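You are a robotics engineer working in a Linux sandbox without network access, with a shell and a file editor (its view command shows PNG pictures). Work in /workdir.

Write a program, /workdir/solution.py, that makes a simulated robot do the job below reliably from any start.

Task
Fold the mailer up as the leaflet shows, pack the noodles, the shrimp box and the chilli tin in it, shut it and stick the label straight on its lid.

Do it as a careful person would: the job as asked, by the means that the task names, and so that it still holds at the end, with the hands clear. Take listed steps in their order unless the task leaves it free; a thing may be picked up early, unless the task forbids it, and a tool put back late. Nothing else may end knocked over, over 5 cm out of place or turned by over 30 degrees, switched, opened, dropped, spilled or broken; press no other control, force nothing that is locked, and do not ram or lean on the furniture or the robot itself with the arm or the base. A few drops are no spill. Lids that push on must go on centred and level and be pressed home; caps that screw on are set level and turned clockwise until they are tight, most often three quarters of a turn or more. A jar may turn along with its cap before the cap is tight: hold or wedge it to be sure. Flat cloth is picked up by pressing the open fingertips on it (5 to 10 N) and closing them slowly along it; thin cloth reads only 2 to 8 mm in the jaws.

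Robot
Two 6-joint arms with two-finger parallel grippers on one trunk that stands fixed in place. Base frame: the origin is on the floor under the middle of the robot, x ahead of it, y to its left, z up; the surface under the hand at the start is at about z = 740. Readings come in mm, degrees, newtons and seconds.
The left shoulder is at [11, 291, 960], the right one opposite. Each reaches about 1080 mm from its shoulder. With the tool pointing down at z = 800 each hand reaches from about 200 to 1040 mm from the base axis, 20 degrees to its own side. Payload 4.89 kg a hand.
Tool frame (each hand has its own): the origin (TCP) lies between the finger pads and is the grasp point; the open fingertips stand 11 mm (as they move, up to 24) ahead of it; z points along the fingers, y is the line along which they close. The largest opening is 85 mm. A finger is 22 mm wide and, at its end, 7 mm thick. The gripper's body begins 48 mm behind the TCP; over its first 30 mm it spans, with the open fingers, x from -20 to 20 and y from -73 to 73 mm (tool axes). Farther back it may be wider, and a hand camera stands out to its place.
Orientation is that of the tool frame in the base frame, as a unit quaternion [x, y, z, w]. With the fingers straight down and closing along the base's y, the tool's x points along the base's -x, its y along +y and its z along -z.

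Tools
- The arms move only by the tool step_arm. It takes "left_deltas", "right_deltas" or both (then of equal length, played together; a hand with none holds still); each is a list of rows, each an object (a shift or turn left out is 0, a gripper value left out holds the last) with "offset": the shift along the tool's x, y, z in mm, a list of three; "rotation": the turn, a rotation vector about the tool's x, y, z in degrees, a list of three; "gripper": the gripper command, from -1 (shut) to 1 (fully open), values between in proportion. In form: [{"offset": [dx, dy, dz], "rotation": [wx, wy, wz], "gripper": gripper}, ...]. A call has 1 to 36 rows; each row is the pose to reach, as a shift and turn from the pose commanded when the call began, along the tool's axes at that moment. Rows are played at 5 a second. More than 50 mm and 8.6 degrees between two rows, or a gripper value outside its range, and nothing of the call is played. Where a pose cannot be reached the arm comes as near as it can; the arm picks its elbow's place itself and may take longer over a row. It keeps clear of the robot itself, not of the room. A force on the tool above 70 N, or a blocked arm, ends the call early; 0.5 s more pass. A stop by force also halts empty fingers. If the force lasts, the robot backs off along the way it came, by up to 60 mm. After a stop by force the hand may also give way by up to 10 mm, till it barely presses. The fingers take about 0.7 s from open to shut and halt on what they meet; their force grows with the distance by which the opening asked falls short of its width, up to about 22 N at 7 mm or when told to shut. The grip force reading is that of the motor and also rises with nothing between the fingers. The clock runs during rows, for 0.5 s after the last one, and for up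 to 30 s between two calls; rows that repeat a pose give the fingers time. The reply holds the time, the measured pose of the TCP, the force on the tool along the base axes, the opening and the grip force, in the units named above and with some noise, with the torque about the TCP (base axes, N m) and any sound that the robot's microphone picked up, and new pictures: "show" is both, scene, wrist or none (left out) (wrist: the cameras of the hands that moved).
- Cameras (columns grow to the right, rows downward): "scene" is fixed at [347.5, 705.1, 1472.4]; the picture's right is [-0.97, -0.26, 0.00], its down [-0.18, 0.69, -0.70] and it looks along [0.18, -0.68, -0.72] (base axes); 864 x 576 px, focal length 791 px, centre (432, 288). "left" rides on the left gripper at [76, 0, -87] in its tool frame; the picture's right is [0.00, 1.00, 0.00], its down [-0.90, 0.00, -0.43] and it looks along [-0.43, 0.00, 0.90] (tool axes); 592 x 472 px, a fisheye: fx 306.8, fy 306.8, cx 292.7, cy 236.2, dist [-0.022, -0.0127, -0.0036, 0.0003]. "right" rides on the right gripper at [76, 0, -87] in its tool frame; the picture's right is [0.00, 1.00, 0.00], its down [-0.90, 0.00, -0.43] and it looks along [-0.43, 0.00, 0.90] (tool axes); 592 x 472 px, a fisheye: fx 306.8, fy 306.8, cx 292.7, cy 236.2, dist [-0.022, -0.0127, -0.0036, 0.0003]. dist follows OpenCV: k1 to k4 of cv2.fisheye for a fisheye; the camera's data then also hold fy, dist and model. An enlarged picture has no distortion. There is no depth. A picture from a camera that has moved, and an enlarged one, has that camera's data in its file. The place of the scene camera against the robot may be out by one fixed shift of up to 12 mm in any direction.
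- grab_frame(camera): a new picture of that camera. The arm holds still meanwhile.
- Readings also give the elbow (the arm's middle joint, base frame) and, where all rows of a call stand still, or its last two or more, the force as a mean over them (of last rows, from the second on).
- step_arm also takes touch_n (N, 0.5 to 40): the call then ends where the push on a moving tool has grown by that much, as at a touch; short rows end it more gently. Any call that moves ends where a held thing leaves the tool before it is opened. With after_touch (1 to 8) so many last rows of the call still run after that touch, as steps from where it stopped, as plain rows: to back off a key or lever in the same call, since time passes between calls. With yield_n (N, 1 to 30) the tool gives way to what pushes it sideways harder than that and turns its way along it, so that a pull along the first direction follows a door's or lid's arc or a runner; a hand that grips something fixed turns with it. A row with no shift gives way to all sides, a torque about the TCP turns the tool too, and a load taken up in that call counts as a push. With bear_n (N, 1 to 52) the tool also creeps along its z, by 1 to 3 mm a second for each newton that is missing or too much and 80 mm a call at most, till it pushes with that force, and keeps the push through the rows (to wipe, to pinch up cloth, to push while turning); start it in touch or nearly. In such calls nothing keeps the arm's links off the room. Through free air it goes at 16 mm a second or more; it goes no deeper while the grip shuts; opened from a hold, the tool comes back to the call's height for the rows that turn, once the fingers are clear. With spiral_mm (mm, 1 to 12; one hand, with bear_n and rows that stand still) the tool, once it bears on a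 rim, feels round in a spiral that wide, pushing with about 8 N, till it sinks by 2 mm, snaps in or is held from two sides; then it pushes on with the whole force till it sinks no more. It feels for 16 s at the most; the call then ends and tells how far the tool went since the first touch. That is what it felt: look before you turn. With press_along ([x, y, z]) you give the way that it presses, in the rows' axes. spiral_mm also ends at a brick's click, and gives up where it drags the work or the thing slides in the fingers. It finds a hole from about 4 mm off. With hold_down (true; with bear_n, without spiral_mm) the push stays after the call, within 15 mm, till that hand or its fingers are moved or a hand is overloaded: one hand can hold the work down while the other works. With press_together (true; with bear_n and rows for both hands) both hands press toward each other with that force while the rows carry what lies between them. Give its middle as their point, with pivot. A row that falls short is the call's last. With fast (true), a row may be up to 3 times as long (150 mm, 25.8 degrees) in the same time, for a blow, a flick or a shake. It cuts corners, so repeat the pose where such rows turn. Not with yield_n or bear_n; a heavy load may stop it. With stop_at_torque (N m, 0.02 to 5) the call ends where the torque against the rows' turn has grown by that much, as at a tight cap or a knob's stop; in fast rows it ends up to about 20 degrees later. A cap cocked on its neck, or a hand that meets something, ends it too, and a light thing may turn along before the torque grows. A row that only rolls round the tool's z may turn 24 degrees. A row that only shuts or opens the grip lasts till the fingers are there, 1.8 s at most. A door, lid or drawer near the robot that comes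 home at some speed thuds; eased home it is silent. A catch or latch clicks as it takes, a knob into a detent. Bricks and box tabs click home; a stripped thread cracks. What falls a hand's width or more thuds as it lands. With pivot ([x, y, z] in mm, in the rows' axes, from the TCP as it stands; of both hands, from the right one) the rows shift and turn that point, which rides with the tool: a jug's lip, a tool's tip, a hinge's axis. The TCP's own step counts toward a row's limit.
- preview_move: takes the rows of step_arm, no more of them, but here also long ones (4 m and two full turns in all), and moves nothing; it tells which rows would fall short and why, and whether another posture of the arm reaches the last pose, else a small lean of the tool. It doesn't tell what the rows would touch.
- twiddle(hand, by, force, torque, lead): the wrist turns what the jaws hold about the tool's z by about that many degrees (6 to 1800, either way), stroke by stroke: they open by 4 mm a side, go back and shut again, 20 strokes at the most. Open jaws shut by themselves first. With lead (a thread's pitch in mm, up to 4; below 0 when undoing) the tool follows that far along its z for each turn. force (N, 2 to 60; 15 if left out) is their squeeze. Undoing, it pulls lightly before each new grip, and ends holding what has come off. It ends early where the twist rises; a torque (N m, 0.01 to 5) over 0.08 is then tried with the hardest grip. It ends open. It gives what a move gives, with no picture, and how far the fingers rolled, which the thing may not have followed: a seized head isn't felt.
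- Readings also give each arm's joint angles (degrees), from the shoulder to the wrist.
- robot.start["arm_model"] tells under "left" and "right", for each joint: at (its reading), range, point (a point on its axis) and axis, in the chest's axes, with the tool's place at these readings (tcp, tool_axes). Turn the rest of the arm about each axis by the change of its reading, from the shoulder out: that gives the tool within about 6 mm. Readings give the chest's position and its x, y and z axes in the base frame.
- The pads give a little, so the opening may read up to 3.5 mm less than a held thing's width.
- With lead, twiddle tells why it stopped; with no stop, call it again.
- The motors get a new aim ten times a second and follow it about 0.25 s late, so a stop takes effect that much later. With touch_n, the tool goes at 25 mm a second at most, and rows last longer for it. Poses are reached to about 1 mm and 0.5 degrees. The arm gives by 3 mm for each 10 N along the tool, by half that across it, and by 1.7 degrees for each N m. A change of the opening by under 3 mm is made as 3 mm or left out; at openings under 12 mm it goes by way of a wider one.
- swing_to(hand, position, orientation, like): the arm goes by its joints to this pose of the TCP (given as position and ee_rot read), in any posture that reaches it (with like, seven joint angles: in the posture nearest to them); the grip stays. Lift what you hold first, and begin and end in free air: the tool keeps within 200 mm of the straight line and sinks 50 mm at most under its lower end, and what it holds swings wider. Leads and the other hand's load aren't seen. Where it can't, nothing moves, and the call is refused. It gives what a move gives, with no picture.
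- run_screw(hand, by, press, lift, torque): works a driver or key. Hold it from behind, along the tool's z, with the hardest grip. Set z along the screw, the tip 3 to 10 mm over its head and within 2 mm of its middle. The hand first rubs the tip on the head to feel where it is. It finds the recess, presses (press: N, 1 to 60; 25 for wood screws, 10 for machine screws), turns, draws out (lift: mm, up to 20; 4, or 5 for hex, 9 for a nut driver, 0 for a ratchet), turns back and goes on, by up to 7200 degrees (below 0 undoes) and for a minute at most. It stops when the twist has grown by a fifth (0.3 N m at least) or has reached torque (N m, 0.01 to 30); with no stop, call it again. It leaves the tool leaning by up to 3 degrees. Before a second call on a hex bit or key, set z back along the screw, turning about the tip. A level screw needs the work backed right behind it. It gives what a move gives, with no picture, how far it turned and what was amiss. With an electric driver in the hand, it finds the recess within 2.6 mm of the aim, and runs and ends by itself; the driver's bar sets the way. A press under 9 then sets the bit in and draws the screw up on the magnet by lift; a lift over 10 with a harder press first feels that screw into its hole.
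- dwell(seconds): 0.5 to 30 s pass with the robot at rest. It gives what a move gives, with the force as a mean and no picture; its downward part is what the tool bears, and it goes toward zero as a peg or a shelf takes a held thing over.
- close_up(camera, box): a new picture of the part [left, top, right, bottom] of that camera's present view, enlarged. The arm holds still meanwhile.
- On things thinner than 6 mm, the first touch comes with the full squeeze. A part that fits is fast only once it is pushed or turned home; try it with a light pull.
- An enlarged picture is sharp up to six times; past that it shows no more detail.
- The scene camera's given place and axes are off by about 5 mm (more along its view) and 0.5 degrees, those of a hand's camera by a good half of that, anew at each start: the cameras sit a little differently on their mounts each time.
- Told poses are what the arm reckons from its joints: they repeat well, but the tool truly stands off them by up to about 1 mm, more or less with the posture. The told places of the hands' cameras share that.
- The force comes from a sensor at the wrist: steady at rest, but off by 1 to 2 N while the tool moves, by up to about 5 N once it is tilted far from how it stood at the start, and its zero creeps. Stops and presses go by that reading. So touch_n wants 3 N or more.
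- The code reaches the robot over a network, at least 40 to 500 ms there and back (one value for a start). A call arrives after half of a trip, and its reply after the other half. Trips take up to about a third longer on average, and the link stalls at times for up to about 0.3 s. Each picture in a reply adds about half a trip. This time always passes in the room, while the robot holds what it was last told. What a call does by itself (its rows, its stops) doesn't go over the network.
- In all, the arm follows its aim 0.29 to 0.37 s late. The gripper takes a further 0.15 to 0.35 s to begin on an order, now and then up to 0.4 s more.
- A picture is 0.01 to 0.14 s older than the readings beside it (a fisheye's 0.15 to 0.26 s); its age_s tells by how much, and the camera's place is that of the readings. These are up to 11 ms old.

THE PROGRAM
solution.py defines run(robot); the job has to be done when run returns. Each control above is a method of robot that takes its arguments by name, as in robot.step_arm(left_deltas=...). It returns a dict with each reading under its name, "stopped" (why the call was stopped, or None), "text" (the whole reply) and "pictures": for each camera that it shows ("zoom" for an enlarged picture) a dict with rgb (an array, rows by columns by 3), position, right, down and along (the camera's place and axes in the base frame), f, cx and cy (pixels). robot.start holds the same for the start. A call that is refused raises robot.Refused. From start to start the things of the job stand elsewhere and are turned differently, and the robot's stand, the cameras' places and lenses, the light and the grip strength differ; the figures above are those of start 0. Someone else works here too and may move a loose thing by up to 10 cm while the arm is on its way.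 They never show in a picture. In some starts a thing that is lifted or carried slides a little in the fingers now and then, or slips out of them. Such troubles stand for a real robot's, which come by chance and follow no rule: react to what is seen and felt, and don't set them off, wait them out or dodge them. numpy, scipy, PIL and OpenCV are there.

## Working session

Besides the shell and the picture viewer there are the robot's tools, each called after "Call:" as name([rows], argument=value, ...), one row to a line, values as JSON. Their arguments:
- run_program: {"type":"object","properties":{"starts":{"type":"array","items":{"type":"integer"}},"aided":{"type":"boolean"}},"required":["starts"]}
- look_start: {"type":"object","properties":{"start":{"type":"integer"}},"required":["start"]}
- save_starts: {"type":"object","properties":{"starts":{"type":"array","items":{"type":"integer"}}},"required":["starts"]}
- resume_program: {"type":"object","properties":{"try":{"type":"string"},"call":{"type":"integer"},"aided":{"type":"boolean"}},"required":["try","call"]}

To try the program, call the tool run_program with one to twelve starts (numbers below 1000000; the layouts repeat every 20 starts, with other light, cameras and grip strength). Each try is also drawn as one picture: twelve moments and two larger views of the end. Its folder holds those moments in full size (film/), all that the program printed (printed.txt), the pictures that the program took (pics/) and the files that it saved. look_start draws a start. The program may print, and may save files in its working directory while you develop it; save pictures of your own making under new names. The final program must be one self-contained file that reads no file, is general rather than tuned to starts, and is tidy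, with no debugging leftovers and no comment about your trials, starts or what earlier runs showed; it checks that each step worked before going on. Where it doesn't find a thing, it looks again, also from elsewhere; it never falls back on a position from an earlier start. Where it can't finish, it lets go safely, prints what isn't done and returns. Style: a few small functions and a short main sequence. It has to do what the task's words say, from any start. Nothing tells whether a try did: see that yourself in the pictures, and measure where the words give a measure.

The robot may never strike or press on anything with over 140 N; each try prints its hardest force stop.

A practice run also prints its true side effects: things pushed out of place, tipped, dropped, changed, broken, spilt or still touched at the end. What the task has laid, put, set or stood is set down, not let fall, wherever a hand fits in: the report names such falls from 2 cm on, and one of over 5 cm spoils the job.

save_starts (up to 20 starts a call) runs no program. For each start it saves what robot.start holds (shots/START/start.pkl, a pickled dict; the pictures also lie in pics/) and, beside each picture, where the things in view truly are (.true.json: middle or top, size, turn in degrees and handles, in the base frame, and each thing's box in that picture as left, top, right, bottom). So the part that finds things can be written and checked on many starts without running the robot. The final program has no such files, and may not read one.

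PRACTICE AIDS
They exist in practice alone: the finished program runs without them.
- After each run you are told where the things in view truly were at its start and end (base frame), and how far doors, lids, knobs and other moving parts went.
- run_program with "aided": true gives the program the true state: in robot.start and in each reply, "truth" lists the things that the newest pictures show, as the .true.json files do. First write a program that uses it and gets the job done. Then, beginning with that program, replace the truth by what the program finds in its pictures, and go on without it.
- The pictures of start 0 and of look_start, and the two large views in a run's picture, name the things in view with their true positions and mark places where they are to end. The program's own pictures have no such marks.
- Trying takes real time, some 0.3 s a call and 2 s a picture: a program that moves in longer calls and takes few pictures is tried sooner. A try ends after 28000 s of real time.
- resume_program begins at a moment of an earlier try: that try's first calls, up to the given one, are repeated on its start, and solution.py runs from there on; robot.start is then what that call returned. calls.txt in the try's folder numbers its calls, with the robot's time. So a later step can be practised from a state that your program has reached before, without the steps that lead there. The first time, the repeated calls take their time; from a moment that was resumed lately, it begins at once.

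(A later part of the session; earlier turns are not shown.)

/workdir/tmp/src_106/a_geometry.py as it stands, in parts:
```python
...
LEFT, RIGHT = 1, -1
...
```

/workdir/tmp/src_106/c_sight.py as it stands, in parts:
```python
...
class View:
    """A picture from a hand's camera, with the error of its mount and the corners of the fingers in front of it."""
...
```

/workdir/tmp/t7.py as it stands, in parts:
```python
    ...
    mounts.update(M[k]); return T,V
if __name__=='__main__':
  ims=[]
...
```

```bash
cd /workdir && cat src/g_pack.py src/h_lid.py src/i_label.py src/j_main.py
```

```text
# ---------------------------------------------------------------- packing

# How far under its width each of the goods is gripped; the shrimp box is a light carton.
SQUEEZE = {'noodles': 5, 'shrimp box': 3.5, 'chilli tin': 5}


def place_tray(arms, box, x, y):
    lead_mailer(arms, box, RIGHT, x, y)
    arms.let_go(RIGHT)
    stand_by(arms, box, LEFT, RIGHT)
    inspect(arms, box, NAME)


def steady(arms, box, side):
    """Holds the tray down by the top of a side wall, unless that hand does so already."""
    R = tilted(0, side * 25, side * Y)
    if gap(arms.at(side), frame_of(box) @ tips_at((-18, side * 103, 72), R, 60))[0] > 12:
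        stand_by(arms, box, -side)
        hold_mailer(arms, box, side, (-18, side * 103, 72), R, 60, 35)
        inspect(arms, box, [-side])


def finger_room(arms, name, thing):
    """How much is free before and behind one of the goods, up to its neighbours on the board."""
    view, near = arms.look(RIGHT), [-99, 99]
    for other in GOODS.keys() - arms.lifted - {name}:
        depth, width, _ = GOODS[other][0]
        arms.seen[other] = spot_good(other, view) or arms.seen[other]
        rim, _ = rim_of(mirrored([(-depth / 2, width / 2), (depth / 2, width / 2)]))
        near += [u for u, v, _ in apply(inverse(thing) @ thing_frame(arms.seen[other]), rim) if abs(v) < 15]
    near = np.array(near)
    return np.array([-near[near < 0].max(), near[near >= 0].min()]) - GOODS[name][0][0] / 2


def draw(arms, name, thing, goal):
    """Presses lightly on top of one of the goods with the shut right hand, and slides it from its frame to another."""
    arms.hold_down(RIGHT, thing @ tips_at(GOODS[name][0][2] * Z, tilted(-2, 0, -Y)), 6, above=45)
    arms.press({RIGHT: [goal @ inverse(thing) @ arms.goal[RIGHT]]}, 6, step=3, rest=2)
    arms.rise(RIGHT, 20)


def single_out(arms, name):
    """Looks at one of the goods from the side that has no glare, and returns its frame.

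    Where a neighbour leaves no room for a finger, it is first drawn away from that."""
    def look():
        return look_closely(arms, name, lambda x, y: pose((x, min(y + 170, -100), CLEAR), DOWN), 72)

    thing = look()
    before, behind = finger_room(arms, name, thing)
    way = np.clip((behind - before) / 2, min(0, behind - 37), max(0, 37 - before))
    if abs(way) < 5:
        return thing
    arms.travel({RIGHT: thing @ tips_at(70 * Z, tilted(0, 0, -Y))}, grip=0)
    draw(arms, name, thing, thing @ pose(way * X))
    return look()


def holds(arms, name):
    return arms.get(RIGHT, 'grasp_force') > 1.5 and abs(arms.get(RIGHT, 'grip_width') - GOODS[name][0][0]) < 5


def clasp(arms, name):
    """Closes the right hand gently on one of the goods. Returns whether it is held."""
    for play in (4, 0.5, -SQUEEZE[name]):
        arms.grip(RIGHT, GOODS[name][0][0] + play)
    return holds(arms, name)


def pick(arms, box, name):
    """Takes one of the goods with the right hand, which first feels for what that lies on."""
    depth, _, height = GOODS[name][0]
    thing = single_out(arms, name)
    if gap(thing, frame_of(box))[0] < 120:
        raise Failed(f'the {name} has come to lie on the tray')
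    on_board = thing @ tips_at((0, 0, 0), tilted(0, 0, -Y), 72)
    arms.travel({RIGHT: shift(on_board, 30 * Z)})
    arms.go(RIGHT, shift(on_board, (TABLE - BOARD - 3) * Z), step=4, touch_n=5)
    floor = arms.at(RIGHT)[2, 3] - on_board[2, 3]
    if floor > 5:
        raise Failed(f'a finger came down on something beside the {name}')
    grip = shift(on_board, (floor + height - 10 + finger_reach(depth) - finger_reach(72)) * Z)
    arms.go(RIGHT, grip)
    if not clasp(arms, name):
        raise Failed(f'the fingers have missed the {name}')
    arms.lifted.add(name)
    return grip


def carried(box, name, u, v, h):
    """The right hand when it holds one of the goods at this place of the mailer's frame."""
    depth, _, height = GOODS[name][0]
    return frame_of(box) @ tips_at((u, v, h + height - 10), tilted(-2, 0, -Y), depth)


def spot_in_tray(arms, box, name, floor):
    """Looks straight into the tray for one of the goods."""
    arms.travel({RIGHT: shift(watch_pose(box, RIGHT), (-20, 150, 0))})
    return spot_good(name, arms.look(RIGHT), TABLE + floor, box)


def retake(arms, box, name, thing):
    """Draws one of the goods that has fallen into the tray to its middle. Returns whether it is gripped there."""
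    depth, floor = GOODS[name][0][0], thing['z'] - TABLE
    if name == 'chilli tin' or abs(thing['yaw'] - box['yaw']) > 45:
        thing['yaw'] = box['yaw']
    arms.travel({RIGHT: carried(box, name, -35, -60, 130)}, grip=0)
    arms.go(RIGHT, carried(box, name, -15, 0, 100))
    draw(arms, name, thing_frame(thing), frame_of(box) @ pose((1, 0, floor)))
    arms.go(RIGHT, carried(box, name, 1, 0, floor + 25), grip=depth + 7, rest=2)
    arms.go(RIGHT, carried(box, name, 1, 0, floor), step=3, touch_n=12)
    return clasp(arms, name)


def set_down(arms, box, name, floor, way):
    """Carries one of the goods along a way into the tray, and lowers it till it lies."""
    arms.loads[RIGHT] = name
    arms.go(RIGHT, *way, step=35)
    arms.go(RIGHT, carried(box, name, 1, 0, floor - 2), step=5, touch_n=6)
    if arms.goal[RIGHT][2, 3] - carried(box, name, 1, 0, floor)[2, 3] > 19:
        arms.go(RIGHT, *way[::-1], step=35)
        raise Failed(f'something keeps the {name} out of the tray')
    arms.loads.clear()
    if not holds(arms, name):
        raise Failed(f'the fingers have lost their hold on the {name}')
    arms.grip(RIGHT, GOODS[name][0][0] + 4)


def pack(arms, box, name, floor):
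    """Lays one of the goods in the middle of the tray, on what lies there up to this height."""
    steady(arms, box, LEFT)
    at = partial(carried, box, name)
    fallen = name in arms.lifted and spot_in_tray(arms, box, name, floor)
    if not fallen:
        lifted = shift(pick(arms, box, name), 25 * Z)
        set_down(arms, box, name, floor, [lifted, at(-12, -200, 38), at(-12, -200, 88), at(-12, -60, 88), at(1, 0, 86)])
    elif retake(arms, box, name, fallen):
        set_down(arms, box, name, floor, [at(1, 0, floor + 20)])
    else:
        print(f'The {name} fell into the tray and cannot be taken up again.')
    arms.go(RIGHT, at(1, 0, 88), at(-35, -60, 130))
# ---------------------------------------------------------------- shutting

def fold_wing(arms, box, side):
    """Sweeps a wing forward with one finger, then pinches it flat on the lid; it springs back square."""
    name, R = f'{NAME[side]} wing', tilted(0, side * 60, side * Y)
    steady(arms, box, -side)
    B = frame_of(box)

    def swept(angle, clear=0):
        P = placed(name, {'back wall': 90, 'lid': np.interp(angle, [0, 20, 50, 90], [0, 7, 7, 2]), name: angle})
        u, v = np.interp(angle, [40, 90], [182.5, 189.5]), np.interp(angle, [40, 90], [137, 129])
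        finger = np.interp(angle, [0, 45, 90], [42.5, 39, 36.5]) * X + 11 * R[:, 0]
        return B @ tips_at(apply(P, [u, side * v, -1.5 - clear]) + finger, R, 60)

    def at(u, v):
        return B @ tips_at((u, side * v, 128), R, 60)

    arms.travel({side: back(swept(0, 8), 70)}, grip=60)
    arms.go(side, swept(0, 8))
    box.aims = {name: 94}
    arms.go(side, *map(swept, range(10, 91, 10)), at(50, 80), at(55, 68), at(58.5, 58), step=15)
    arms.grip(side, 0, 4)
    arms.grip(side, 70, 1)
    arms.go(side, at(50, 75), at(45, 110), shift(at(45, 170), 40 * Z), step=30)
    stand_by(arms, box, LEFT, RIGHT)
    inspect(arms, box, NAME)
    if box[name] < 80:
        raise Failed(f'the {name} does not stay folded')


def lid_folds(slope, flap=0):
    return {'back wall': 90, 'lid': 90 - slope, 'flap': flap}


def crease_flap(arms, box):
    """Pinches the flap and bends it forward, so that it leans out over the tray."""
    steady(arms, box, RIGHT)

    def bent(slope, flap):
        P = placed('flap', lid_folds(slope, flap))
        R = pointing(-spin(15 * P[:3, 2]) @ P[:3, 0], Y)
        return frame_of(box) @ tips_at(apply(P, [292.5, 10, 0]), R)

    start = 90 - box.get('lid', 0), box.get('flap', 0)
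    arms.travel({LEFT: back(bent(*start), 50)}, grip=50)
    arms.pinch(LEFT, bent(*start))
    box.aims = {'lid': 0, 'flap': 39}
    arms.go(LEFT, *(bent(90 + min(flap / 3, 20), flap) for flap in np.linspace(start[1], 82, 13)), rest=2)
    arms.go(LEFT, bent(100, 65), bent(92, 55))
    arms.let_go(LEFT, 40)
    stand_by(arms, box, LEFT)
    inspect(arms, box, [LEFT])
    if box['flap'] < 25:
        raise Failed('the flap does not stay bent')


CUP = 52


def finger_on(name, folds, u, lean, end):
    """The left hand, open by CUP, with its front (-1) or rear (1) fingertip on the outside of a panel."""
    P, R = placed(name, folds), tilted(-lean, 4, Y)
    way = end * np.sign(R[0, 1])
    corners = np.array([[x * a, way * (CUP / 2 + y), z] for x, y, z in ((11, 0, 0), (11, 6.5, 0), (7, 12.5, -6))
                        for a in (-1, 1)]) @ R.T
    lowest = corners[np.argmax(corners @ P[:3, 2])]
    return tips_at(apply(P, [u, 25, -1.5]) - lowest * [1, 0, 1], R, CUP)


def shut_lid(arms, box):
    """Cups the flap and the lid in the open hand, tucks the flap behind the front wall, and presses."""
    steady(arms, box, RIGHT)
    B = frame_of(box)

    def cupped(slope, flap):
        lean = np.degrees(np.arcsin((43 * np.sin(np.radians(flap)) + 2) / CUP)) - slope
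        return B @ finger_on('flap', lid_folds(slope, flap), 297.5, max(lean, 0), -1)

    slopes = 85, 76, 68, 60, 53, 47, 41, 26
    flaps = 52, 66, 80, 93, 104, 112, 116, 116
    first = min(85, 90 - box['lid'] - 4)
    arms.travel({LEFT: shift(cupped(first, box['flap']), (15, 0, 25))}, grip=CUP)
    box.aims = {'lid': 55, 'flap': 50}
    arms.go(LEFT, *(cupped(s, np.interp(s, slopes[::-1], flaps[::-1])) for s in np.linspace(first, 26, 24)), step=8)
    arms.go(LEFT, *(B @ finger_on('lid', lid_folds(slope), 134.5 + u, 25, 1)
                    for slope, u in ((24, 80), (20, 92), (12, 100), (2, 104))), step=8)
    arms.bear(LEFT, 12)
    arms.rise(LEFT, 90)
    arms.travel({side: B @ pose((0, side * 200, 200), tilted(0, side * 20, side * Y)) for side in NAME},
                z=TABLE + 200, grip=85)
    outcomes = [box | {'lid': lid, 'flap': flap} for lid, flap in ((91, 88), (82, 92), (72, 98), (55, 50))]
    box.update(fit_mailer([arms.look(side) for side in NAME], outcomes, {}))
    box.aims = {}
    if box['lid'] < 85:
        raise Failed('the lid does not stay shut')
# ---------------------------------------------------------------- labelling

LABEL_ON_LID = level(-1, -22, 75, 0)


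def label_grip(turn, dip=35):
    """The left hand, turned to come from the left, on the label's near left corner, which it bends up by dip."""
    aside = np.sin(np.radians(turn))
    flat = tips_at((-26.3 - 11 * aside, 30 - 4 * aside, 0), spin(-turn * Z) @ pointing(X, -Y))
    return about(-15.3 * X, dip * Y) @ flat


def take_label(arms):
    """Pinches the label where it juts out, and rolls it off the feeder from its left edge. Returns the hand's turn."""
    L = look_closely(arms, 'label', lambda x, y: pose((x - 20, y + 15, FEEDER + 110), tilted(0, 0, -Y)), 38)

    def way(turn):
        stages = [(-24, 60, 0), (-24, 0, 0), *((0, 0, roll) for roll in range(0, 25, 4)), (0, 8, 24), (0, 22, 0)]
        return [L @ shift(about(15.3 * Y, roll * X) @ label_grip(turn), (u, 0, h)) for u, h, roll in stages]

    turn = next((t for t in (0, 30, 45, 60, 75) if arms.reaches(LEFT, way(t))), None)
    if turn is None:
        raise Failed('the label is out of reach')
    above, before, grip, *peel = way(turn)
    arms.fly({LEFT: above})
    arms.go(LEFT, before, step=20)
    if arms.go(LEFT, grip, step=5, touch_n=6):
        raise Failed('the fingers do not get round the label')
    arms.grip(LEFT, 0, 3)
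    arms.loads[LEFT] = 'label'
    arms.go(LEFT, *peel, step=2)
    arms.go(LEFT, shift(grip, 90 * Z), step=15)
    return turn


def lay_label(arms, L, turn):
    """Sets the far edge of the hanging label on the lid, and swings the rest down about that edge."""
    def held(height):
        ahead = 61.3 - np.sqrt(61.3 ** 2 - min(height, 47) ** 2)
        return L @ shift(label_grip(turn, np.interp(height, [1, 36], [55, 35])), (ahead, 0, height))

    for T in (arms.goal[LEFT], held(90)):
        arms.fly({LEFT: shift(T, max(0, 570 - T[0, 3]) * X)})
    arms.go(LEFT, held(90), held(70))
    arms.go(LEFT, *map(held, (54, 47, 42, 36, 30, 23, 15, 5, 1)), step=5, rest=1)
    arms.loads.clear()
    arms.let_go(RIGHT, 60)
    arms.travel({RIGHT: L @ tips_at((5, -25, 50), tilted(0, -35, -Y))}, z=TABLE + 140, grip=0)
    arms.hold_down(RIGHT, L @ tips_at((5, -5, 3), tilted(0, -35, -Y)), 12)
    arms.grip(LEFT, 12, 3)
    arms.go(LEFT, back(held(1), 30), step=3)
    arms.go(LEFT, back(held(1), 70), step=8)


def label_on_lid(arms, box, side):
    """The label, if a hand's camera sees it at about its place on the lid."""
    L = frame_of(box) @ LABEL_ON_LID
    return settle_label(arms.look(side), {'x': L[0, 3], 'y': L[1, 3], 'z': L[2, 3], 'yaw': box['yaw']})


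def put_label(arms, box):
    steady(arms, box, RIGHT)
    if not label_on_lid(arms, box, LEFT):
        lay_label(arms, frame_of(box) @ LABEL_ON_LID, take_label(arms))
    stand_by(arms, box, LEFT)


def smooth_label(arms, box):
    """Presses the label down all over with the shut right hand, and checks that it lies straight."""
    for u, v in product((-31, 0, 31), (-31, 0, 31)):
        tips = frame_of(box) @ LABEL_ON_LID @ tips_at((u, v, 0), tilted(0, -10, -Y))
        arms.go(RIGHT, raised(arms.goal[RIGHT], tips[2, 3] + 20), shift(tips, 20 * Z), shift(tips, 8 * Z), grip=0)
        arms.go(RIGHT, shift(tips, -5 * Z), step=4, touch_n=8)
    stand_by(arms, box, RIGHT)
    label = label_on_lid(arms, box, RIGHT) or label_on_lid(arms, box, LEFT)
    if not label or abs(label['yaw'] - box['yaw']) > 5:
        raise Failed('the label is not seen straight on the lid')
# ---------------------------------------------------------------- the job

TRIES = 4


def retreat(arms):
    """Sets down what a hand carries, lets go and draws both hands clear, last the one that bears down."""
    for side in sorted(NAME, key=lambda side: arms.get(side, 'contact_force')[2]):
        with suppress(Failed):
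            if arms.loads.pop(side, None) in GOODS:
                arms.go(side, shift(arms.goal[side], -150 * Z), step=5, touch_n=5)
            if arms.goal[side][2, 3] < CLEAR:
                arms.let_go(side, np.clip(arms.get(side, 'grip_width') + 4, 24, 85))
                arms.go(side, raised(arms.goal[side], CLEAR))


def attempt(arms, box, step, *arguments):
    """Does a step; if it fails, lets go, sees how the mailer stands now and tries again."""
    for tries in range(1, TRIES + 1):
        try:
            if tries > 1 and box:
                stand_by(arms, box, LEFT, RIGHT)
                inspect(arms, box, NAME)
            return step(arms, box, *arguments)
        except Failed as trouble:
            print(f'Trouble: {trouble}.')
            retreat(arms)
            if tries == TRIES:
                raise


def plan(edge, low, high):
    """The steps of the job, given the table's edge and the range of y that is free."""
    middle = (low + high) / 2
    x, y = max(edge + 120, 470), min(low + 290, middle + 25)
    return {
        'fold the front wall': (fold_front, edge, y),
        'fold the back wall': (fold_back, x),
        'fold the right side': (fold_side, RIGHT, x, y),
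        'fold the left side': (fold_side, LEFT, x, min(0, high - 395)),
        'place the tray': (place_tray, max(edge + 140, 500), middle),
        'pack the noodles': (pack, 'noodles', 3),
        'pack the shrimp box': (pack, 'shrimp box', 20),
        'pack the chilli tin': (pack, 'chilli tin', 36),
        'fold the right wing': (fold_wing, RIGHT),
        'fold the left wing': (fold_wing, LEFT),
        'crease the flap': (crease_flap,),
        'shut the lid': (shut_lid,),
        'put the label on': (put_label,),
        'smooth the label': (smooth_label,),
    }


def run(robot):
    arms, box = Arms(robot), Mailer()
    steps = plan(0, 0, 0)
    try:
        steps = plan(*attempt(arms, box, survey))
        for name in list(steps):
            attempt(arms, box, *steps[name])
            del steps[name]
    except (Failed, robot.Refused) as trouble:
        retreat(arms)
        print(f"Stopped, as {trouble}. Not done: {', '.join(steps)}.")
```

```bash
cd /workdir && cat src/z_dev.py build.py; cat runs/106_start100/printed.txt; grep -n "" runs/106_start100/log.txt | sed -n '250,400p' | cut -c1-200
```

```text
# ================================================================ development only
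import time, traceback
np.set_printoptions(precision=1, suppress=True, linewidth=200)
TRUTH, CALLS = {}, [0]
import builtins
def print(*a):
    line = ' '.join(map(str, a)); open('log.txt', 'a').write(line + '\n')
    if LOUD or line.startswith(('Trouble', 'GAVE', 'end ', 'RESULT')): builtins.print(*((CALLS[0], STEP[0]) if not LOUD else ()), line)
LOUD, STEP = False, ['']
_call, _inspect, _attempt, _spot, _misfit = Arms.call, inspect, attempt, spot, misfit

def call(self, control, **a):
    r = _call(self, control, **a); CALLS[0] += 1
    for t in r.get('truth') or []: TRUTH[t['name']] = t
    if r['stopped'] and 'as was asked' not in r['stopped']: print('    stop', CALLS[0], r['stopped'][:100])
    for l in r['text'].split('\n'):
        if 'out of reach' in l or 'heard' in l: print('    ', CALLS[0], l[:200])
    return r
Arms.call = call

def reaches(self, side, poses):
    text = self.robot.preview_move(**{f'{NAME[side]}_deltas': deltas(self.goal[side], poses)})['text']; CALLS[0] += 1
    print('    preview', text[:300].replace('\n', ' | '))
    return REACH(text)
REACH = lambda text: 'every row is in reach' in text
Arms.reaches = reaches

def tname(n): return 'mailer ' + {'flap': 'tuck flap'}.get(n, n.replace('wing', 'lid wing'))
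def abbr(k): return ''.join(w[0] for w in k.split()).upper() if ' ' in k else k
LAST = [0]
def misfit(v, s):
    LAST.append(_misfit(v, s)); STATES.append(s)
    return LAST[-1]
STATES = []

def inspect(arms, box, sides):
    expected = dict(box.aims)
    TRUTH.clear(); LAST.clear(); STATES.clear(); t0 = time.process_time()
    try: B = _inspect(arms, box, sides)
    except Failed:
        print('    misfit', CALLS[0], np.round(LAST, 3).tolist(), {abbr(k): round(x) for k, x in STATES[np.argmin(LAST)].items() if isinstance(k, str)}); raise
    m = TRUTH.get('mailer')
    err = np.array([box['x'] - m['centre'][0], box['y'] - m['centre'][1], (box['yaw'] - m['yaw']) % 180 - 90]) if m else ''
    print('  see', CALLS[0], np.array([box[k] for k in ('x', 'y', 'yaw')]), 'err', err, f'mf {min(LAST):.3f}/{len(LAST)} {time.process_time() - t0:.1f}s',
          *(f"{abbr(k)}={box[k]:.0f}/{TRUTH.get(tname(k), {}).get('now', '?')}" for k in dict(expected)))
    return B

def spot(name, view):
    r = _spot(name, view); t = TRUTH.get(name)
    print('  spot', CALLS[0], name, r and np.array([r['x'], r['y'], r['z'], r['yaw'], r['merit']]), r and t and np.array([r['x'] - t['centre'][0], r['y'] - t['centre'][1], (r['yaw'] - t['yaw'] + 45) % 90 - 45]))
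    return r

_fit = fit_mailer
def fit_mailer(views, guesses, spread):
    if not spread: LAST.clear(); STATES.clear()
    r = _fit(views, guesses, spread)
    if not spread and len(guesses) > 1: print('  lidcheck', np.round(LAST, 3), r.get('lid'), TRUTH.get('mailer lid', {}).get('now'))
    return r

def show(arms, box, tag, *keys, cams=('scene',)):
    TRUTH.clear()
    for c in cams: arms.call('grab_frame', camera=c)
    B = frame_of(box)
    print('  ', tag, *(x for s in NAME for x in (NAME[s][0], apply(inverse(B) @ arms.at(s), [0, 0, 24]), arms.get(s, 'contact_force'))),
          f"g={arms.get(1, 'grip_width'):.0f},{arms.get(-1, 'grip_width'):.0f}", *(f"{abbr(n[7:])}={t['now']}" for n, t in sorted(TRUTH.items()) if 'now' in t and abs(t['now']) > 4 and (not keys or any(k in n for k in keys))))

def attempt(arms, box, step, *a):
    STEP[0] = step.__name__ + str(a[:1])
    print(f"== {step.__name__} {a and np.array(a)} call {CALLS[0]} t {arms.read.get('t')}")
    r = _attempt(arms, box, step, *a) if RETRY else step(arms, box, *a)
    if r: STATE['plan'] = [float(x) for x in r]; print('  plan', np.array(r), 'mounts', np.array([[arms.mounts[s, i] for i in range(6)] for s in NAME]).round(1).tolist())
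    STATE.update(seen={n: {k: float(x) for k, x in t.items()} for n, t in arms.seen.items()}, box={k: float(x) for k, x in box.items()}, mounts={k: float(x) for k, x in arms.mounts.items()})
    open('states.txt', 'a').write(repr((CALLS[0], step.__name__, STATE)) + '\n')
    return r

STATE = {}
def run(robot):
    if RESUME:
        CALLS[0] = RESUME[0] + 1; STATE.update(RESUME[2]); robot.start.update(robot.dwell(seconds=0.5))
    arms, box = Arms(robot), Mailer(STATE.get('box', {}))
    arms.mounts.update(STATE.get('mounts', {})); arms.seen.update(STATE.get('seen', {}))
    if RESUME:
        arms.unsure.update(NAME); [arms.reckon(s) for s in NAME]
    try:
        steps = list(plan(*(STATE.get('plan') or attempt(arms, box, survey))).values())
        for i in STEPS: attempt(arms, box, *steps[i])
        EXTRA(arms, box)
        if 13 in STEPS:
            for c in ('scene', 'left', 'right'): arms.call('grab_frame', camera=c)
            if 'label' in TRUTH and 'mailer lid' in TRUTH:
                a, b = (np.array(TRUTH[f'mailer {s} wall top']['centre']) for s in ('left', 'right'))
                yaw = np.degrees(np.arctan2(b[0] - a[0], a[1] - b[1])); M = inverse(level(*(a + b)[:2] / 2, TABLE, yaw))
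                print('RESULT label', apply(M, TRUTH['label']['centre']), round(TRUTH['label']['yaw'] + 90 - yaw, 1), 'lid', TRUTH['mailer lid']['now'])
    except (Failed, robot.Refused) as trouble:
        print('GAVE UP', trouble, [f'{f.name}:{f.lineno}' for f in traceback.extract_tb(trouble.__traceback__)[3:]])
    print('end call', CALLS[0], 't', arms.read.get('t'))
RETRY = True
EXTRA = lambda arms, box: None
"build.py final | build.py STEPS [run_dir call] : STEPS is a python expression"
import sys,glob,os
src='\n\n'.join(open(f).read() for f in sorted(glob.glob('/workdir/src/[a-y]_*.py')))
if sys.argv[1]!='final':
    res=None
    if len(sys.argv)>3:
        res=[r for r in map(eval,open(glob.glob(f'/workdir/runs/{sys.argv[2]}*/states.txt')[0])) if r[0]<=int(sys.argv[3])][-1]; res=(int(sys.argv[3]),*res[1:])
    src+='\n\n'+open('/workdir/src/z_dev.py').read()+f'\nSTEPS = {list(eval(sys.argv[1]))}\nRESUME = {res!r}\n'
    if os.path.exists('/workdir/src/zz_extra.py'): src+=open('/workdir/src/zz_extra.py').read()
compile(src,'solution.py','exec'); open('/workdir/solution.py','w').write(src); print(len(src.split('\n')),'lines')
46 fold_back(470,) Trouble: the card slipped from the fingers.
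257 fold_wing(-1,) Trouble: the right wing does not stay folded.
263 fold_wing(-1,) Trouble: the mailer is not seen in the shape that it should have.
272 fold_wing(-1,) Trouble: the mailer is not seen in the shape that it should have.
298 fold_wing(1,) Trouble: the mailer is not seen in the shape that it should have.
321 fold_wing(1,) Trouble: the left wing does not stay folded.
420 smooth_label() end call 420 t 1008.6
```

```bash
cd /workdir && cat runs/106_start100/log.txt | cut -c1-260 | tail -90; echo; sed -n '240,335p' runs/106_start100/calls.txt | cut -c1-140; ls runs/106_start100/pics | tail -80
```

```text
  spot 6 label [521.7 291.3 815.   33.2 101.8] None
  spot 6 noodles [ 569. -367.  750.    6.    1.] None
  spot 6 shrimp box [ 479. -370.  750.    2.    1.] None
  spot 6 chilli tin [ 392.  -385.   750.     0.     0.9] None
  plan [ 279.  -285.   234.2] mounts [[-0.7, 0.1, -2.9, 0.1, -0.1, -0.2], [-1.1, 1.4, 1.7, -0.2, 0.1, -0.1]]
== fold_front [279.   -0.4] call 7 t 13.8
  see 10 [444.   -2.3  -3.6] err  mf 0.000/1 0.3s
  see 19 [401.   -0.8  -0.9] err  mf 0.019/5 2.0s
  see 22 [389.3  -1.4  -0.7] err  mf 0.019/5 2.3s
  see 25 [387.8  -0.1  -0.1] err  mf 0.000/1 0.2s
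  see 37 [389.   -0.1   0.2] err  mf 0.000/1 0.5s FW=88/? LFE=-35/? RFE=-35/?
== fold_back [470] call 37 t 82.2
  see 39 [389.   -0.3   0.2] err  mf 0.000/1 0.2s
    stop 46 stopped in row 7 (right hand): the held thing left the tool; the commanded pose is now the measured 
Trouble: the card slipped from the fingers.
  see 55 [389.3   1.2   0.3] err  mf 0.000/1 0.5s tip=0/? BW=0/? FW=87/?
  see 57 [388.9   0.6   0.3] err  mf 0.000/1 0.2s
  see 73 [469.8   1.6   0.3] err  mf 0.001/1 0.5s tip=11/? BW=11/? FW=86/?
  see 75 [469.4   2.    0.2] err  mf 0.001/1 0.2s
  see 79 [470.1   2.3   0.2] err  mf 0.001/1 0.2s BW=11/?
    stop 84 stopped in row 3 (right hand): the held thing left the tool; the commanded pose is now the measured 
  see 87 [471.4   0.4  -0.7] err  mf 0.009/1 0.6s tip=0/? BW=32/?
  see 89 [471.4   1.4  -0.7] err  mf 0.015/5 2.2s
  see 93 [471.4   1.5  -0.7] err  mf 0.015/15 6.1s BW=33/?
  see 104 [470.2   0.8  -0.5] err  mf 0.033/15 14.7s BW=90/? FW=81/? LBE=-22/? RBE=-22/?
== fold_side [ -1.  470.   -0.4] call 104 t 258.2
  see 106 [470.4   0.5  -0.6] err  mf 0.038/5 2.2s
  see 111 [470.3   0.   -0.2] err  mf 0.052/5 2.0s
    stop 135 stopped in row 3 (right hand): the held thing left the tool; the commanded pose is now the measured 
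     141 heard: click, click
  see 149 [472.3  -4.6  -0.2] err  mf 0.009/1 0.5s BW=90/? FW=91/?
== fold_side [   1.   470.  -160.8] call 149 t 375.9
  see 151 [471.   -4.7  -0.5] err  mf 0.008/1 0.2s
  see 156 [ 470.3 -161.5   -0.5] err  mf 0.009/1 0.2s
     183 heard: click, click
  see 191 [ 471.5 -159.5   -0.1] err  mf 0.008/1 0.5s BW=90/? FW=91/?
== place_tray [500.  -25.4] call 191 t 466.7
  see 193 [ 471.5 -159.3   -0.1] err  mf 0.009/1 0.2s
  see 201 [498.3 -26.2  -0.1] err  mf 0.013/1 0.5s
== pack ['noodles' '3'] call 201 t 483.7
  see 204 [498.9 -25.8  -0.4] err  mf 0.007/1 0.2s
  see 208 [499.5 -26.1  -0.5] err  mf 0.005/1 0.2s
  spot 210 noodles [ 569. -367.  750.    6.    1.] None
== pack ['shrimp box' '20'] call 221 t 527.9
  spot 223 shrimp box [ 482. -370.  750.    2.    1.] None
== pack ['chilli tin' '36'] call 234 t 558.4
  spot 236 chilli tin [ 395.  -382.   750.     0.     0.9] None
== fold_wing [-1] call 247 t 588.0
    stop 254 stopped in row 3 (left hand): the held thing left the tool; the commanded pose is now the measured o
  see 257 [499.4 -25.5  -0.5] err  mf 0.051/15 15.6s RW=78/?
Trouble: the right wing does not stay folded.
  see 260 [499.2 -25.6  -0.4] err  mf 0.052/5 4.6s
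    misfit 263 [0.14000000059604645, 0.14000000059604645, 0.14000000059604645, 0.14000000059604645, 0.14000000059604645] {'x': 500, 'y': -26, 'yaw': -1, 'FW': 89, 'LFE': 88, 'RFE': 88, 'tip': 0, 'BW': 89, 'LBE': 88, 'RBE': 88, 'ROW': 90, 'RWT': 90, 'RIW': 90, 
Trouble: the mailer is not seen in the shape that it should have.
  see 269 [499.3 -25.7  -0.4] err  mf 0.053/5 4.2s
    misfit 272 [0.14499999582767487, 0.14499999582767487, 0.14499999582767487, 0.1459999978542328, 0.14399999380111694] {'x': 500, 'y': -26, 'yaw': -1, 'FW': 90, 'LFE': 88, 'RFE': 88, 'tip': 0, 'BW': 89, 'LBE': 88, 'RBE': 88, 'ROW': 90, 'RWT': 90, 'RIW': 90, '
Trouble: the mailer is not seen in the shape that it should have.
  see 278 [499.3 -25.9  -0.5] err  mf 0.051/5 4.3s
  see 281 [501.1 -26.2  -1.7] err  mf 0.046/5 2.4s
  see 285 [499.9 -27.   -0.6] err  mf 0.032/5 2.2s
    stop 292 stopped in row 3 (left hand): the held thing left the tool; the commanded pose is now the measured o
  see 295 [499.8 -25.1  -0.7] err  mf 0.053/15 16.5s RW=82/?
== fold_wing [1] call 295 t 702.7
    misfit 298 [0.061000000685453415, 0.061000000685453415, 0.06199999898672104, 0.11100000143051147, 0.10999999940395355] {'x': 500, 'y': -25, 'yaw': -1, 'FW': 89, 'LFE': 88, 'RFE': 88, 'tip': 0, 'BW': 94, 'LBE': 88, 'RBE': 88, 'ROW': 90, 'RWT': 90, 'RIW': 90
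Trouble: the mailer is not seen in the shape that it should have.
  see 304 [499.9 -25.1  -0.7] err  mf 0.053/5 4.3s
  see 307 [499.7 -24.7  -0.8] err  mf 0.059/5 2.1s
  see 311 [499.4 -24.9  -0.9] err  mf 0.060/5 2.2s
    stop 318 stopped in row 3 (right hand): the held thing left the tool; the commanded pose is now the measured 
  see 321 [500.  -25.5  -0.7] err  mf 0.039/15 16.2s LW=78/?
Trouble: the left wing does not stay folded.
  see 324 [500.  -25.4  -0.8] err  mf 0.040/5 4.4s
  see 327 [500.5 -24.8  -0.3] err  mf 0.042/5 2.1s
  see 331 [500.1 -25.1  -0.3] err  mf 0.039/5 2.4s
    stop 338 stopped in row 3 (right hand): the held thing left the tool; the commanded pose is now the measured 
  see 341 [500.2 -25.8  -0.5] err  mf 0.042/15 16.2s LW=105/?
== crease_flap () call 341 t 833.4
  see 344 [500.4 -24.8  -0.4] err  mf 0.037/5 2.3s
  see 348 [500.7 -24.7  -0.1] err  mf 0.041/5 2.2s
  see 357 [501.  -24.6  -0.1] err  mf 0.013/1 0.3s lid=4/? flap=38/?
== shut_lid () call 357 t 882.6
  lidcheck [0.] 91 None
== put_label () call 365 t 904.6
  see 368 [500. -25.   0.] err  mf 0.000/1 0.2s
  see 372 [500.2 -24.9  -0. ] err  mf 0.000/1 0.2s
  spot 375 label [519.4 291.3 815.   33.6  88.9] None
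    preview every row is in reach
    stop 388 stopped in row 2 (right hand): the held thing left the tool; the commanded pose is now the measured 
== smooth_label () call 397 t 977.2
end call 420 t 1008.6

240 571.5 s step_arm
241 573.3 s step_arm
242 574.7 s step_arm
243 576.7 s step_arm
244 580.5 s step_arm
245 583.7 s step_arm
246 585.5 s step_arm
247 588.0 s step_arm
248 592.3 s step_arm
249 593.6 s step_arm
250 597.2 s step_arm
251 599.8 s step_arm
252 601.8 s step_arm
253 603.8 s step_arm
254 604.9 s step_arm
255 609.2 s step_arm
256 609.4 s grab_frame
257 609.7 s grab_frame
258 626.7 s step_arm
259 626.9 s grab_frame
260 627.3 s grab_frame
261 633.3 s step_arm
262 635.7 s step_arm
263 635.9 s grab_frame
264 640.0 s step_arm
265 641.2 s step_arm
266 642.6 s step_arm
267 644.4 s step_arm
268 644.6 s grab_frame
269 644.9 s grab_frame
270 650.5 s step_arm
271 653.0 s step_arm
272 653.1 s grab_frame
273 657.5 s step_arm
274 658.6 s step_arm
275 660.0 s step_arm
276 661.9 s step_arm
277 662.1 s grab_frame
278 662.4 s grab_frame
279 668.1 s step_arm
280 670.5 s step_arm
281 670.7 s grab_frame
282 674.3 s step_arm
283 676.8 s step_arm
284 679.6 s step_arm
285 679.8 s grab_frame
286 685.5 s step_arm
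287 687.5 s step_arm
288 691.1 s step_arm
289 693.7 s step_arm
290 695.5 s step_arm
291 697.5 s step_arm
292 698.6 s step_arm
293 702.7 s step_arm
294 702.9 s grab_frame
295 703.2 s grab_frame
296 721.1 s step_arm
297 723.9 s step_arm
298 724.1 s grab_frame
299 728.1 s step_arm
300 729.3 s step_arm
301 730.8 s step_arm
302 732.6 s step_arm
303 732.8 s grab_frame
304 733.1 s grab_frame
305 738.8 s step_arm
306 741.2 s step_arm
307 741.4 s grab_frame
308 744.7 s step_arm
309 747.0 s step_arm
310 749.6 s step_arm
311 749.8 s grab_frame
312 755.3 s step_arm
313 757.3 s step_arm
314 760.9 s step_arm
315 763.5 s step_arm
316 765.5 s step_arm
317 767.5 s step_arm
318 768.6 s step_arm
319 772.9 s step_arm
320 773.0 s grab_frame
321 773.3 s grab_frame
322 790.9 s step_arm
323 791.1 s grab_frame
324 791.4 s grab_frame
325 797.3 s step_arm
326 799.7 s step_arm
327 799.8 s grab_frame
328 803.3 s step_arm
329 805.6 s step_arm
330 808.1 s step_arm
331 808.3 s grab_frame
332 814.5 s step_arm
333 816.6 s step_arm
334 820.1 s step_arm
335 823.0 s step_arm
300_left.json
300_left.png
301_right.json
301_right.png
303_left.json
303_left.png
304_right.json
304_right.png
308_right.json
308_right.png
313_left.json
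313_left.png
314_right.json
314_right.png
317_right.json
317_right.png
322_left.json
322_left.png
323_right.json
323_right.png
327_right.json
327_right.png
331_right.json
331_right.png
340_left.json
340_left.png
341_right.json
341_right.png
345_left.json
345_left.png
350_left.json
350_left.png
351_right.json
351_right.png
354_left.json
354_left.png
358_left.json
358_left.png
368_left.json
368_left.png
369_right.json
369_right.png
371_left.json
371_left.png
372_right.json
372_right.png
375_left.json
375_left.png
380_left.json
380_left.png
389_left.json
389_left.png
390_right.json
390_right.png
394_left.json
394_left.png
398_left.json
398_left.png
407_left.json
407_left.png
415_left.json
415_left.png
416_right.json
416_right.png
419_left.json
419_left.png
423_left.json
423_left.png
424_left.json
424_left.png
426_left.json
426_left.png
470_right.json
470_right.png
471_scene.json
471_scene.png
472_left.json
472_left.png
473_right.json
473_right.png
```

```bash
cd /workdir && cat runs/106_start109/log.txt | cut -c1-260 | tail -40; for s in 101 106 108 110 114 115; do echo $s; grep -E "RW=|LW=|flap=" runs/106_start$s/log.txt | cut -c1-200; done
```

```text
  see 172 [ 504.2 -155.6   -0.2] err  mf 0.000/1 0.5s BW=90/? FW=91/?
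== place_tray [522.  -46.8] call 172 t 374.8
  see 174 [ 504.7 -156.5    0.1] err  mf 0.000/1 0.3s
  see 182 [521.6 -45.6   0.1] err  mf 0.001/1 0.5s
== pack ['noodles' '3'] call 182 t 389.3
  see 185 [521.3 -44.9  -0.2] err  mf 0.000/1 0.3s
  see 189 [521.9 -46.7  -0. ] err  mf 0.001/1 0.2s
  spot 191 noodles [ 707. -415.  750.   14.    1.] None
== pack ['shrimp box' '20'] call 202 t 432.9
  spot 204 shrimp box [ 620.  -427.   750.     6.     0.9] None
== pack ['chilli tin' '36'] call 215 t 461.5
  spot 217 chilli tin [ 536.  -448.   750.     0.     0.9] None
== fold_wing [-1] call 228 t 488.3
    stop 235 stopped in row 3 (left hand): the held thing left the tool; the commanded pose is now the measured o
  see 238 [522.8 -45.8   0.2] err  mf 0.002/1 0.6s RW=94/?
== fold_wing [1] call 238 t 508.1
  see 241 [523.2 -46.3   0.3] err  mf 0.000/1 0.2s
  see 245 [523.3 -46.    0.3] err  mf 0.001/1 0.2s
    stop 252 stopped in row 3 (right hand): the held thing left the tool; the commanded pose is now the measured 
  see 255 [523.4 -46.3   0.3] err  mf 0.001/1 0.5s LW=93/?
== crease_flap () call 255 t 540.4
  see 258 [524.3 -46.    0.5] err  mf 0.001/1 0.3s
  see 262 [524.2 -45.7   0.4] err  mf 0.000/1 0.2s
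  see 271 [524.4 -45.3   0.5] err  mf 0.033/15 8.4s lid=4/? flap=21/?
Trouble: the flap does not stay bent.
    stop 273 stopped in row 2 (right hand): the held thing left the tool; the commanded pose is now the measured 
  see 278 [523.6 -46.4   0.3] err  mf 0.031/5 4.0s
  see 281 [524.3 -46.5   0.4] err  mf 0.034/5 2.0s
  see 285 [524.5 -46.2   0.4] err  mf 0.034/5 2.0s
  see 294 [524.2 -45.2   0.6] err  mf 0.012/3 1.1s lid=3/? flap=31/?
== shut_lid () call 294 t 624.4
  lidcheck [0.] 91 None
== put_label () call 302 t 645.2
  see 305 [523.9 -46.9   1. ] err  mf 0.000/1 0.3s
  see 309 [523.4 -45.7   1. ] err  mf 0.000/1 0.2s
  spot 312 label [581.5 297.  815.   16.7 100.3] None
    preview every row is in reach
    stop 325 stopped in row 2 (right hand): the held thing left the tool; the commanded pose is now the measured 
== smooth_label () call 334 t 714.0
end call 357 t 743.5
101
  see 280 [522.6  30.8   0.1] err  mf 0.004/1 0.6s RW=93/?
  see 297 [523.3  30.5   0. ] err  mf 0.002/1 0.6s LW=94/?
  see 313 [523.8  31.4   0.3] err  mf 0.001/1 0.3s lid=3/? flap=39/?
106
  see 241 [524.8  34.7  -0. ] err  mf 0.000/1 0.6s RW=93/?
  see 258 [525.4  34.7  -0.2] err  mf 0.000/1 0.5s LW=93/?
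  see 274 [525.9  35.8  -0.2] err  mf 0.000/1 0.4s lid=3/? flap=41/?
108
  see 242 [500.9 103.2  -0.3] err  mf 0.001/1 0.6s RW=93/?
  see 259 [500.8 103.3  -0.3] err  mf 0.000/1 0.5s LW=93/?
  see 275 [500.9 103.7   0. ] err  mf 0.000/1 0.4s lid=3/? flap=41/?
110
  see 239 [500.    7.   -0.5] err  mf 0.000/1 0.6s RW=93/?
  see 256 [500.1   6.9  -0.4] err  mf 0.000/1 0.6s LW=94/?
  see 272 [500.6   7.8  -0.4] err  mf 0.001/1 0.3s lid=3/? flap=39/?
114
  see 239 [498.4  90.6   0. ] err  mf 0.000/1 0.6s RW=93/?
  see 256 [498.3  90.6   0.1] err  mf 0.000/1 0.6s LW=95/?
  see 272 [499.2  92.4   0.4] err  mf 0.000/1 0.3s lid=4/? flap=39/?
115
  see 238 [500.1 104.8  -0.3] err  mf 0.001/1 0.6s RW=92/?
  see 255 [500.4 104.4  -0.1] err  mf 0.002/1 0.6s LW=94/?
  see 271 [500.5 105.4   0.1] err  mf 0.001/1 0.3s lid=3/? flap=40/?
```

```bash
cd /workdir && ls runs/106_start100/pics | grep png | tr '\n' ' ' ; echo; cat runs/106_start100/pics/300_left.json; cat mont.py; ls runs/106_start109/pics | grep png | tr '\n' ' '
```

```text
000_left.png 000_right.png 000_scene.png 002_left.png 003_right.png 006_left.png 007_right.png 011_left.png 012_right.png 022_left.png 023_right.png 026_left.png 027_right.png 032_right.png 048_left.png 049_right.png 052_right.png 072_left.png 073_right.png 075_right.png 094_left.png 095_right.png 098_left.png 102_left.png 111_left.png 112_right.png 115_left.png 119_left.png 132_left.png 133_right.png 136_right.png 141_right.png 183_left.png 184_right.png 186_left.png 192_left.png 229_left.png 230_right.png 232_left.png 240_left.png 241_right.png 244_right.png 248_right.png 250_right.png 251_right.png 264_right.png 265_right.png 278_right.png 279_right.png 300_left.png 301_right.png 303_left.png 304_right.png 308_right.png 313_left.png 314_right.png 317_right.png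 322_left.png 323_right.png 327_right.png 331_right.png 340_left.png 341_right.png 345_left.png 350_left.png 351_right.png 354_left.png 358_left.png 368_left.png 369_right.png 371_left.png 372_right.png 375_left.png 380_left.png 389_left.png 390_right.png 394_left.png 398_left.png 407_left.png 415_left.png 416_right.png 419_left.png 423_left.png 424_left.png 426_left.png 470_right.png 471_scene.png 472_left.png 473_right.png 
{"position": [498.5, 234.1, 1182.7], "right": [1.0, 0.0015, -0.0009], "down": [0.0017, -0.8139, 0.581], "along": [0.0001, -0.581, -0.8139], "f": 306.8, "cx": 292.7, "cy": 236.2, "fy": 306.8, "dist": [-0.022, -0.0127, -0.0036, 0.0003], "model": "fisheye", "age_s": 0.199}import sys,cv2,numpy as np
out,cols,w=sys.argv[1],int(sys.argv[2]),int(sys.argv[3])
ims=[cv2.imread(f) for f in sys.argv[4:]]
ims=[cv2.resize(i,(w,int(w*i.shape[0]/i.shape[1])),interpolation=cv2.INTER_AREA) for i in ims]
H=max(i.shape[0] for i in ims); ims=[cv2.copyMakeBorder(i,0,H-i.shape[0],0,0,0) for i in ims]
while len(ims)%cols: ims.append(ims[0]*0)
cv2.imwrite(out,np.vstack([np.hstack(ims[i:i+cols]) for i in range(0,len(ims),cols)]))
000_left.png 000_right.png 000_scene.png 002_left.png 003_right.png 006_left.png 007_right.png 011_left.png 012_right.png 022_left.png 023_right.png 025_left.png 026_right.png 031_right.png 047_left.png 048_right.png 051_right.png 070_left.png 071_right.png 074_left.png 079_left.png 088_left.png 089_right.png 091_left.png 096_left.png 109_left.png 110_right.png 113_right.png 118_right.png 160_left.png 161_right.png 163_left.png 169_left.png 208_left.png 209_right.png 211_left.png 218_left.png 219_right.png 223_right.png 227_right.png 229_right.png 230_right.png 243_right.png 244_right.png 258_right.png 259_right.png 279_left.png 280_right.png 283_left.png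 288_left.png 297_left.png 298_right.png 301_left.png 306_left.png 315_left.png 322_left.png 323_right.png 326_left.png 330_left.png 340_left.png 348_left.png 349_right.png 352_left.png 356_left.png 357_left.png 359_left.png 403_right.png 404_scene.png 405_left.png 406_right.png 
```

```bash
cd /workdir && cat > tmp/masks.py <<'E'
import sys,json,glob,cv2,numpy as np
sys.path.insert(0,'/workdir')
ns={}
exec('\n\n'.join(open(f).read() for f in sorted(glob.glob('/workdir/src/[a-y]_*.py'))),ns)
globals().update(ns)
def load(f,mounts={}):
    d=json.load(open(f.replace('.png','.json'))); d['rgb']=cv2.imread(f)[...,::-1].copy()
    return View(LEFT if 'left' in f else RIGHT,d,mounts)
def panel(f):
    v=load(f); im=cv2.imread(f); m=np.zeros_like(im); m[...,1]=v.green*255; m[...,2]=v.wood*255
    return np.hstack([im,m])
if __name__=='__main__':
    cv2.imwrite(sys.argv[1],np.vstack([panel(f) for f in sys.argv[2:]]))
E
P=runs/106_start100/pics; python tmp/masks.py tmp/o.png $P/300_left.png $P/301_right.png $P/308_right.png
```

```text
(no output)
```

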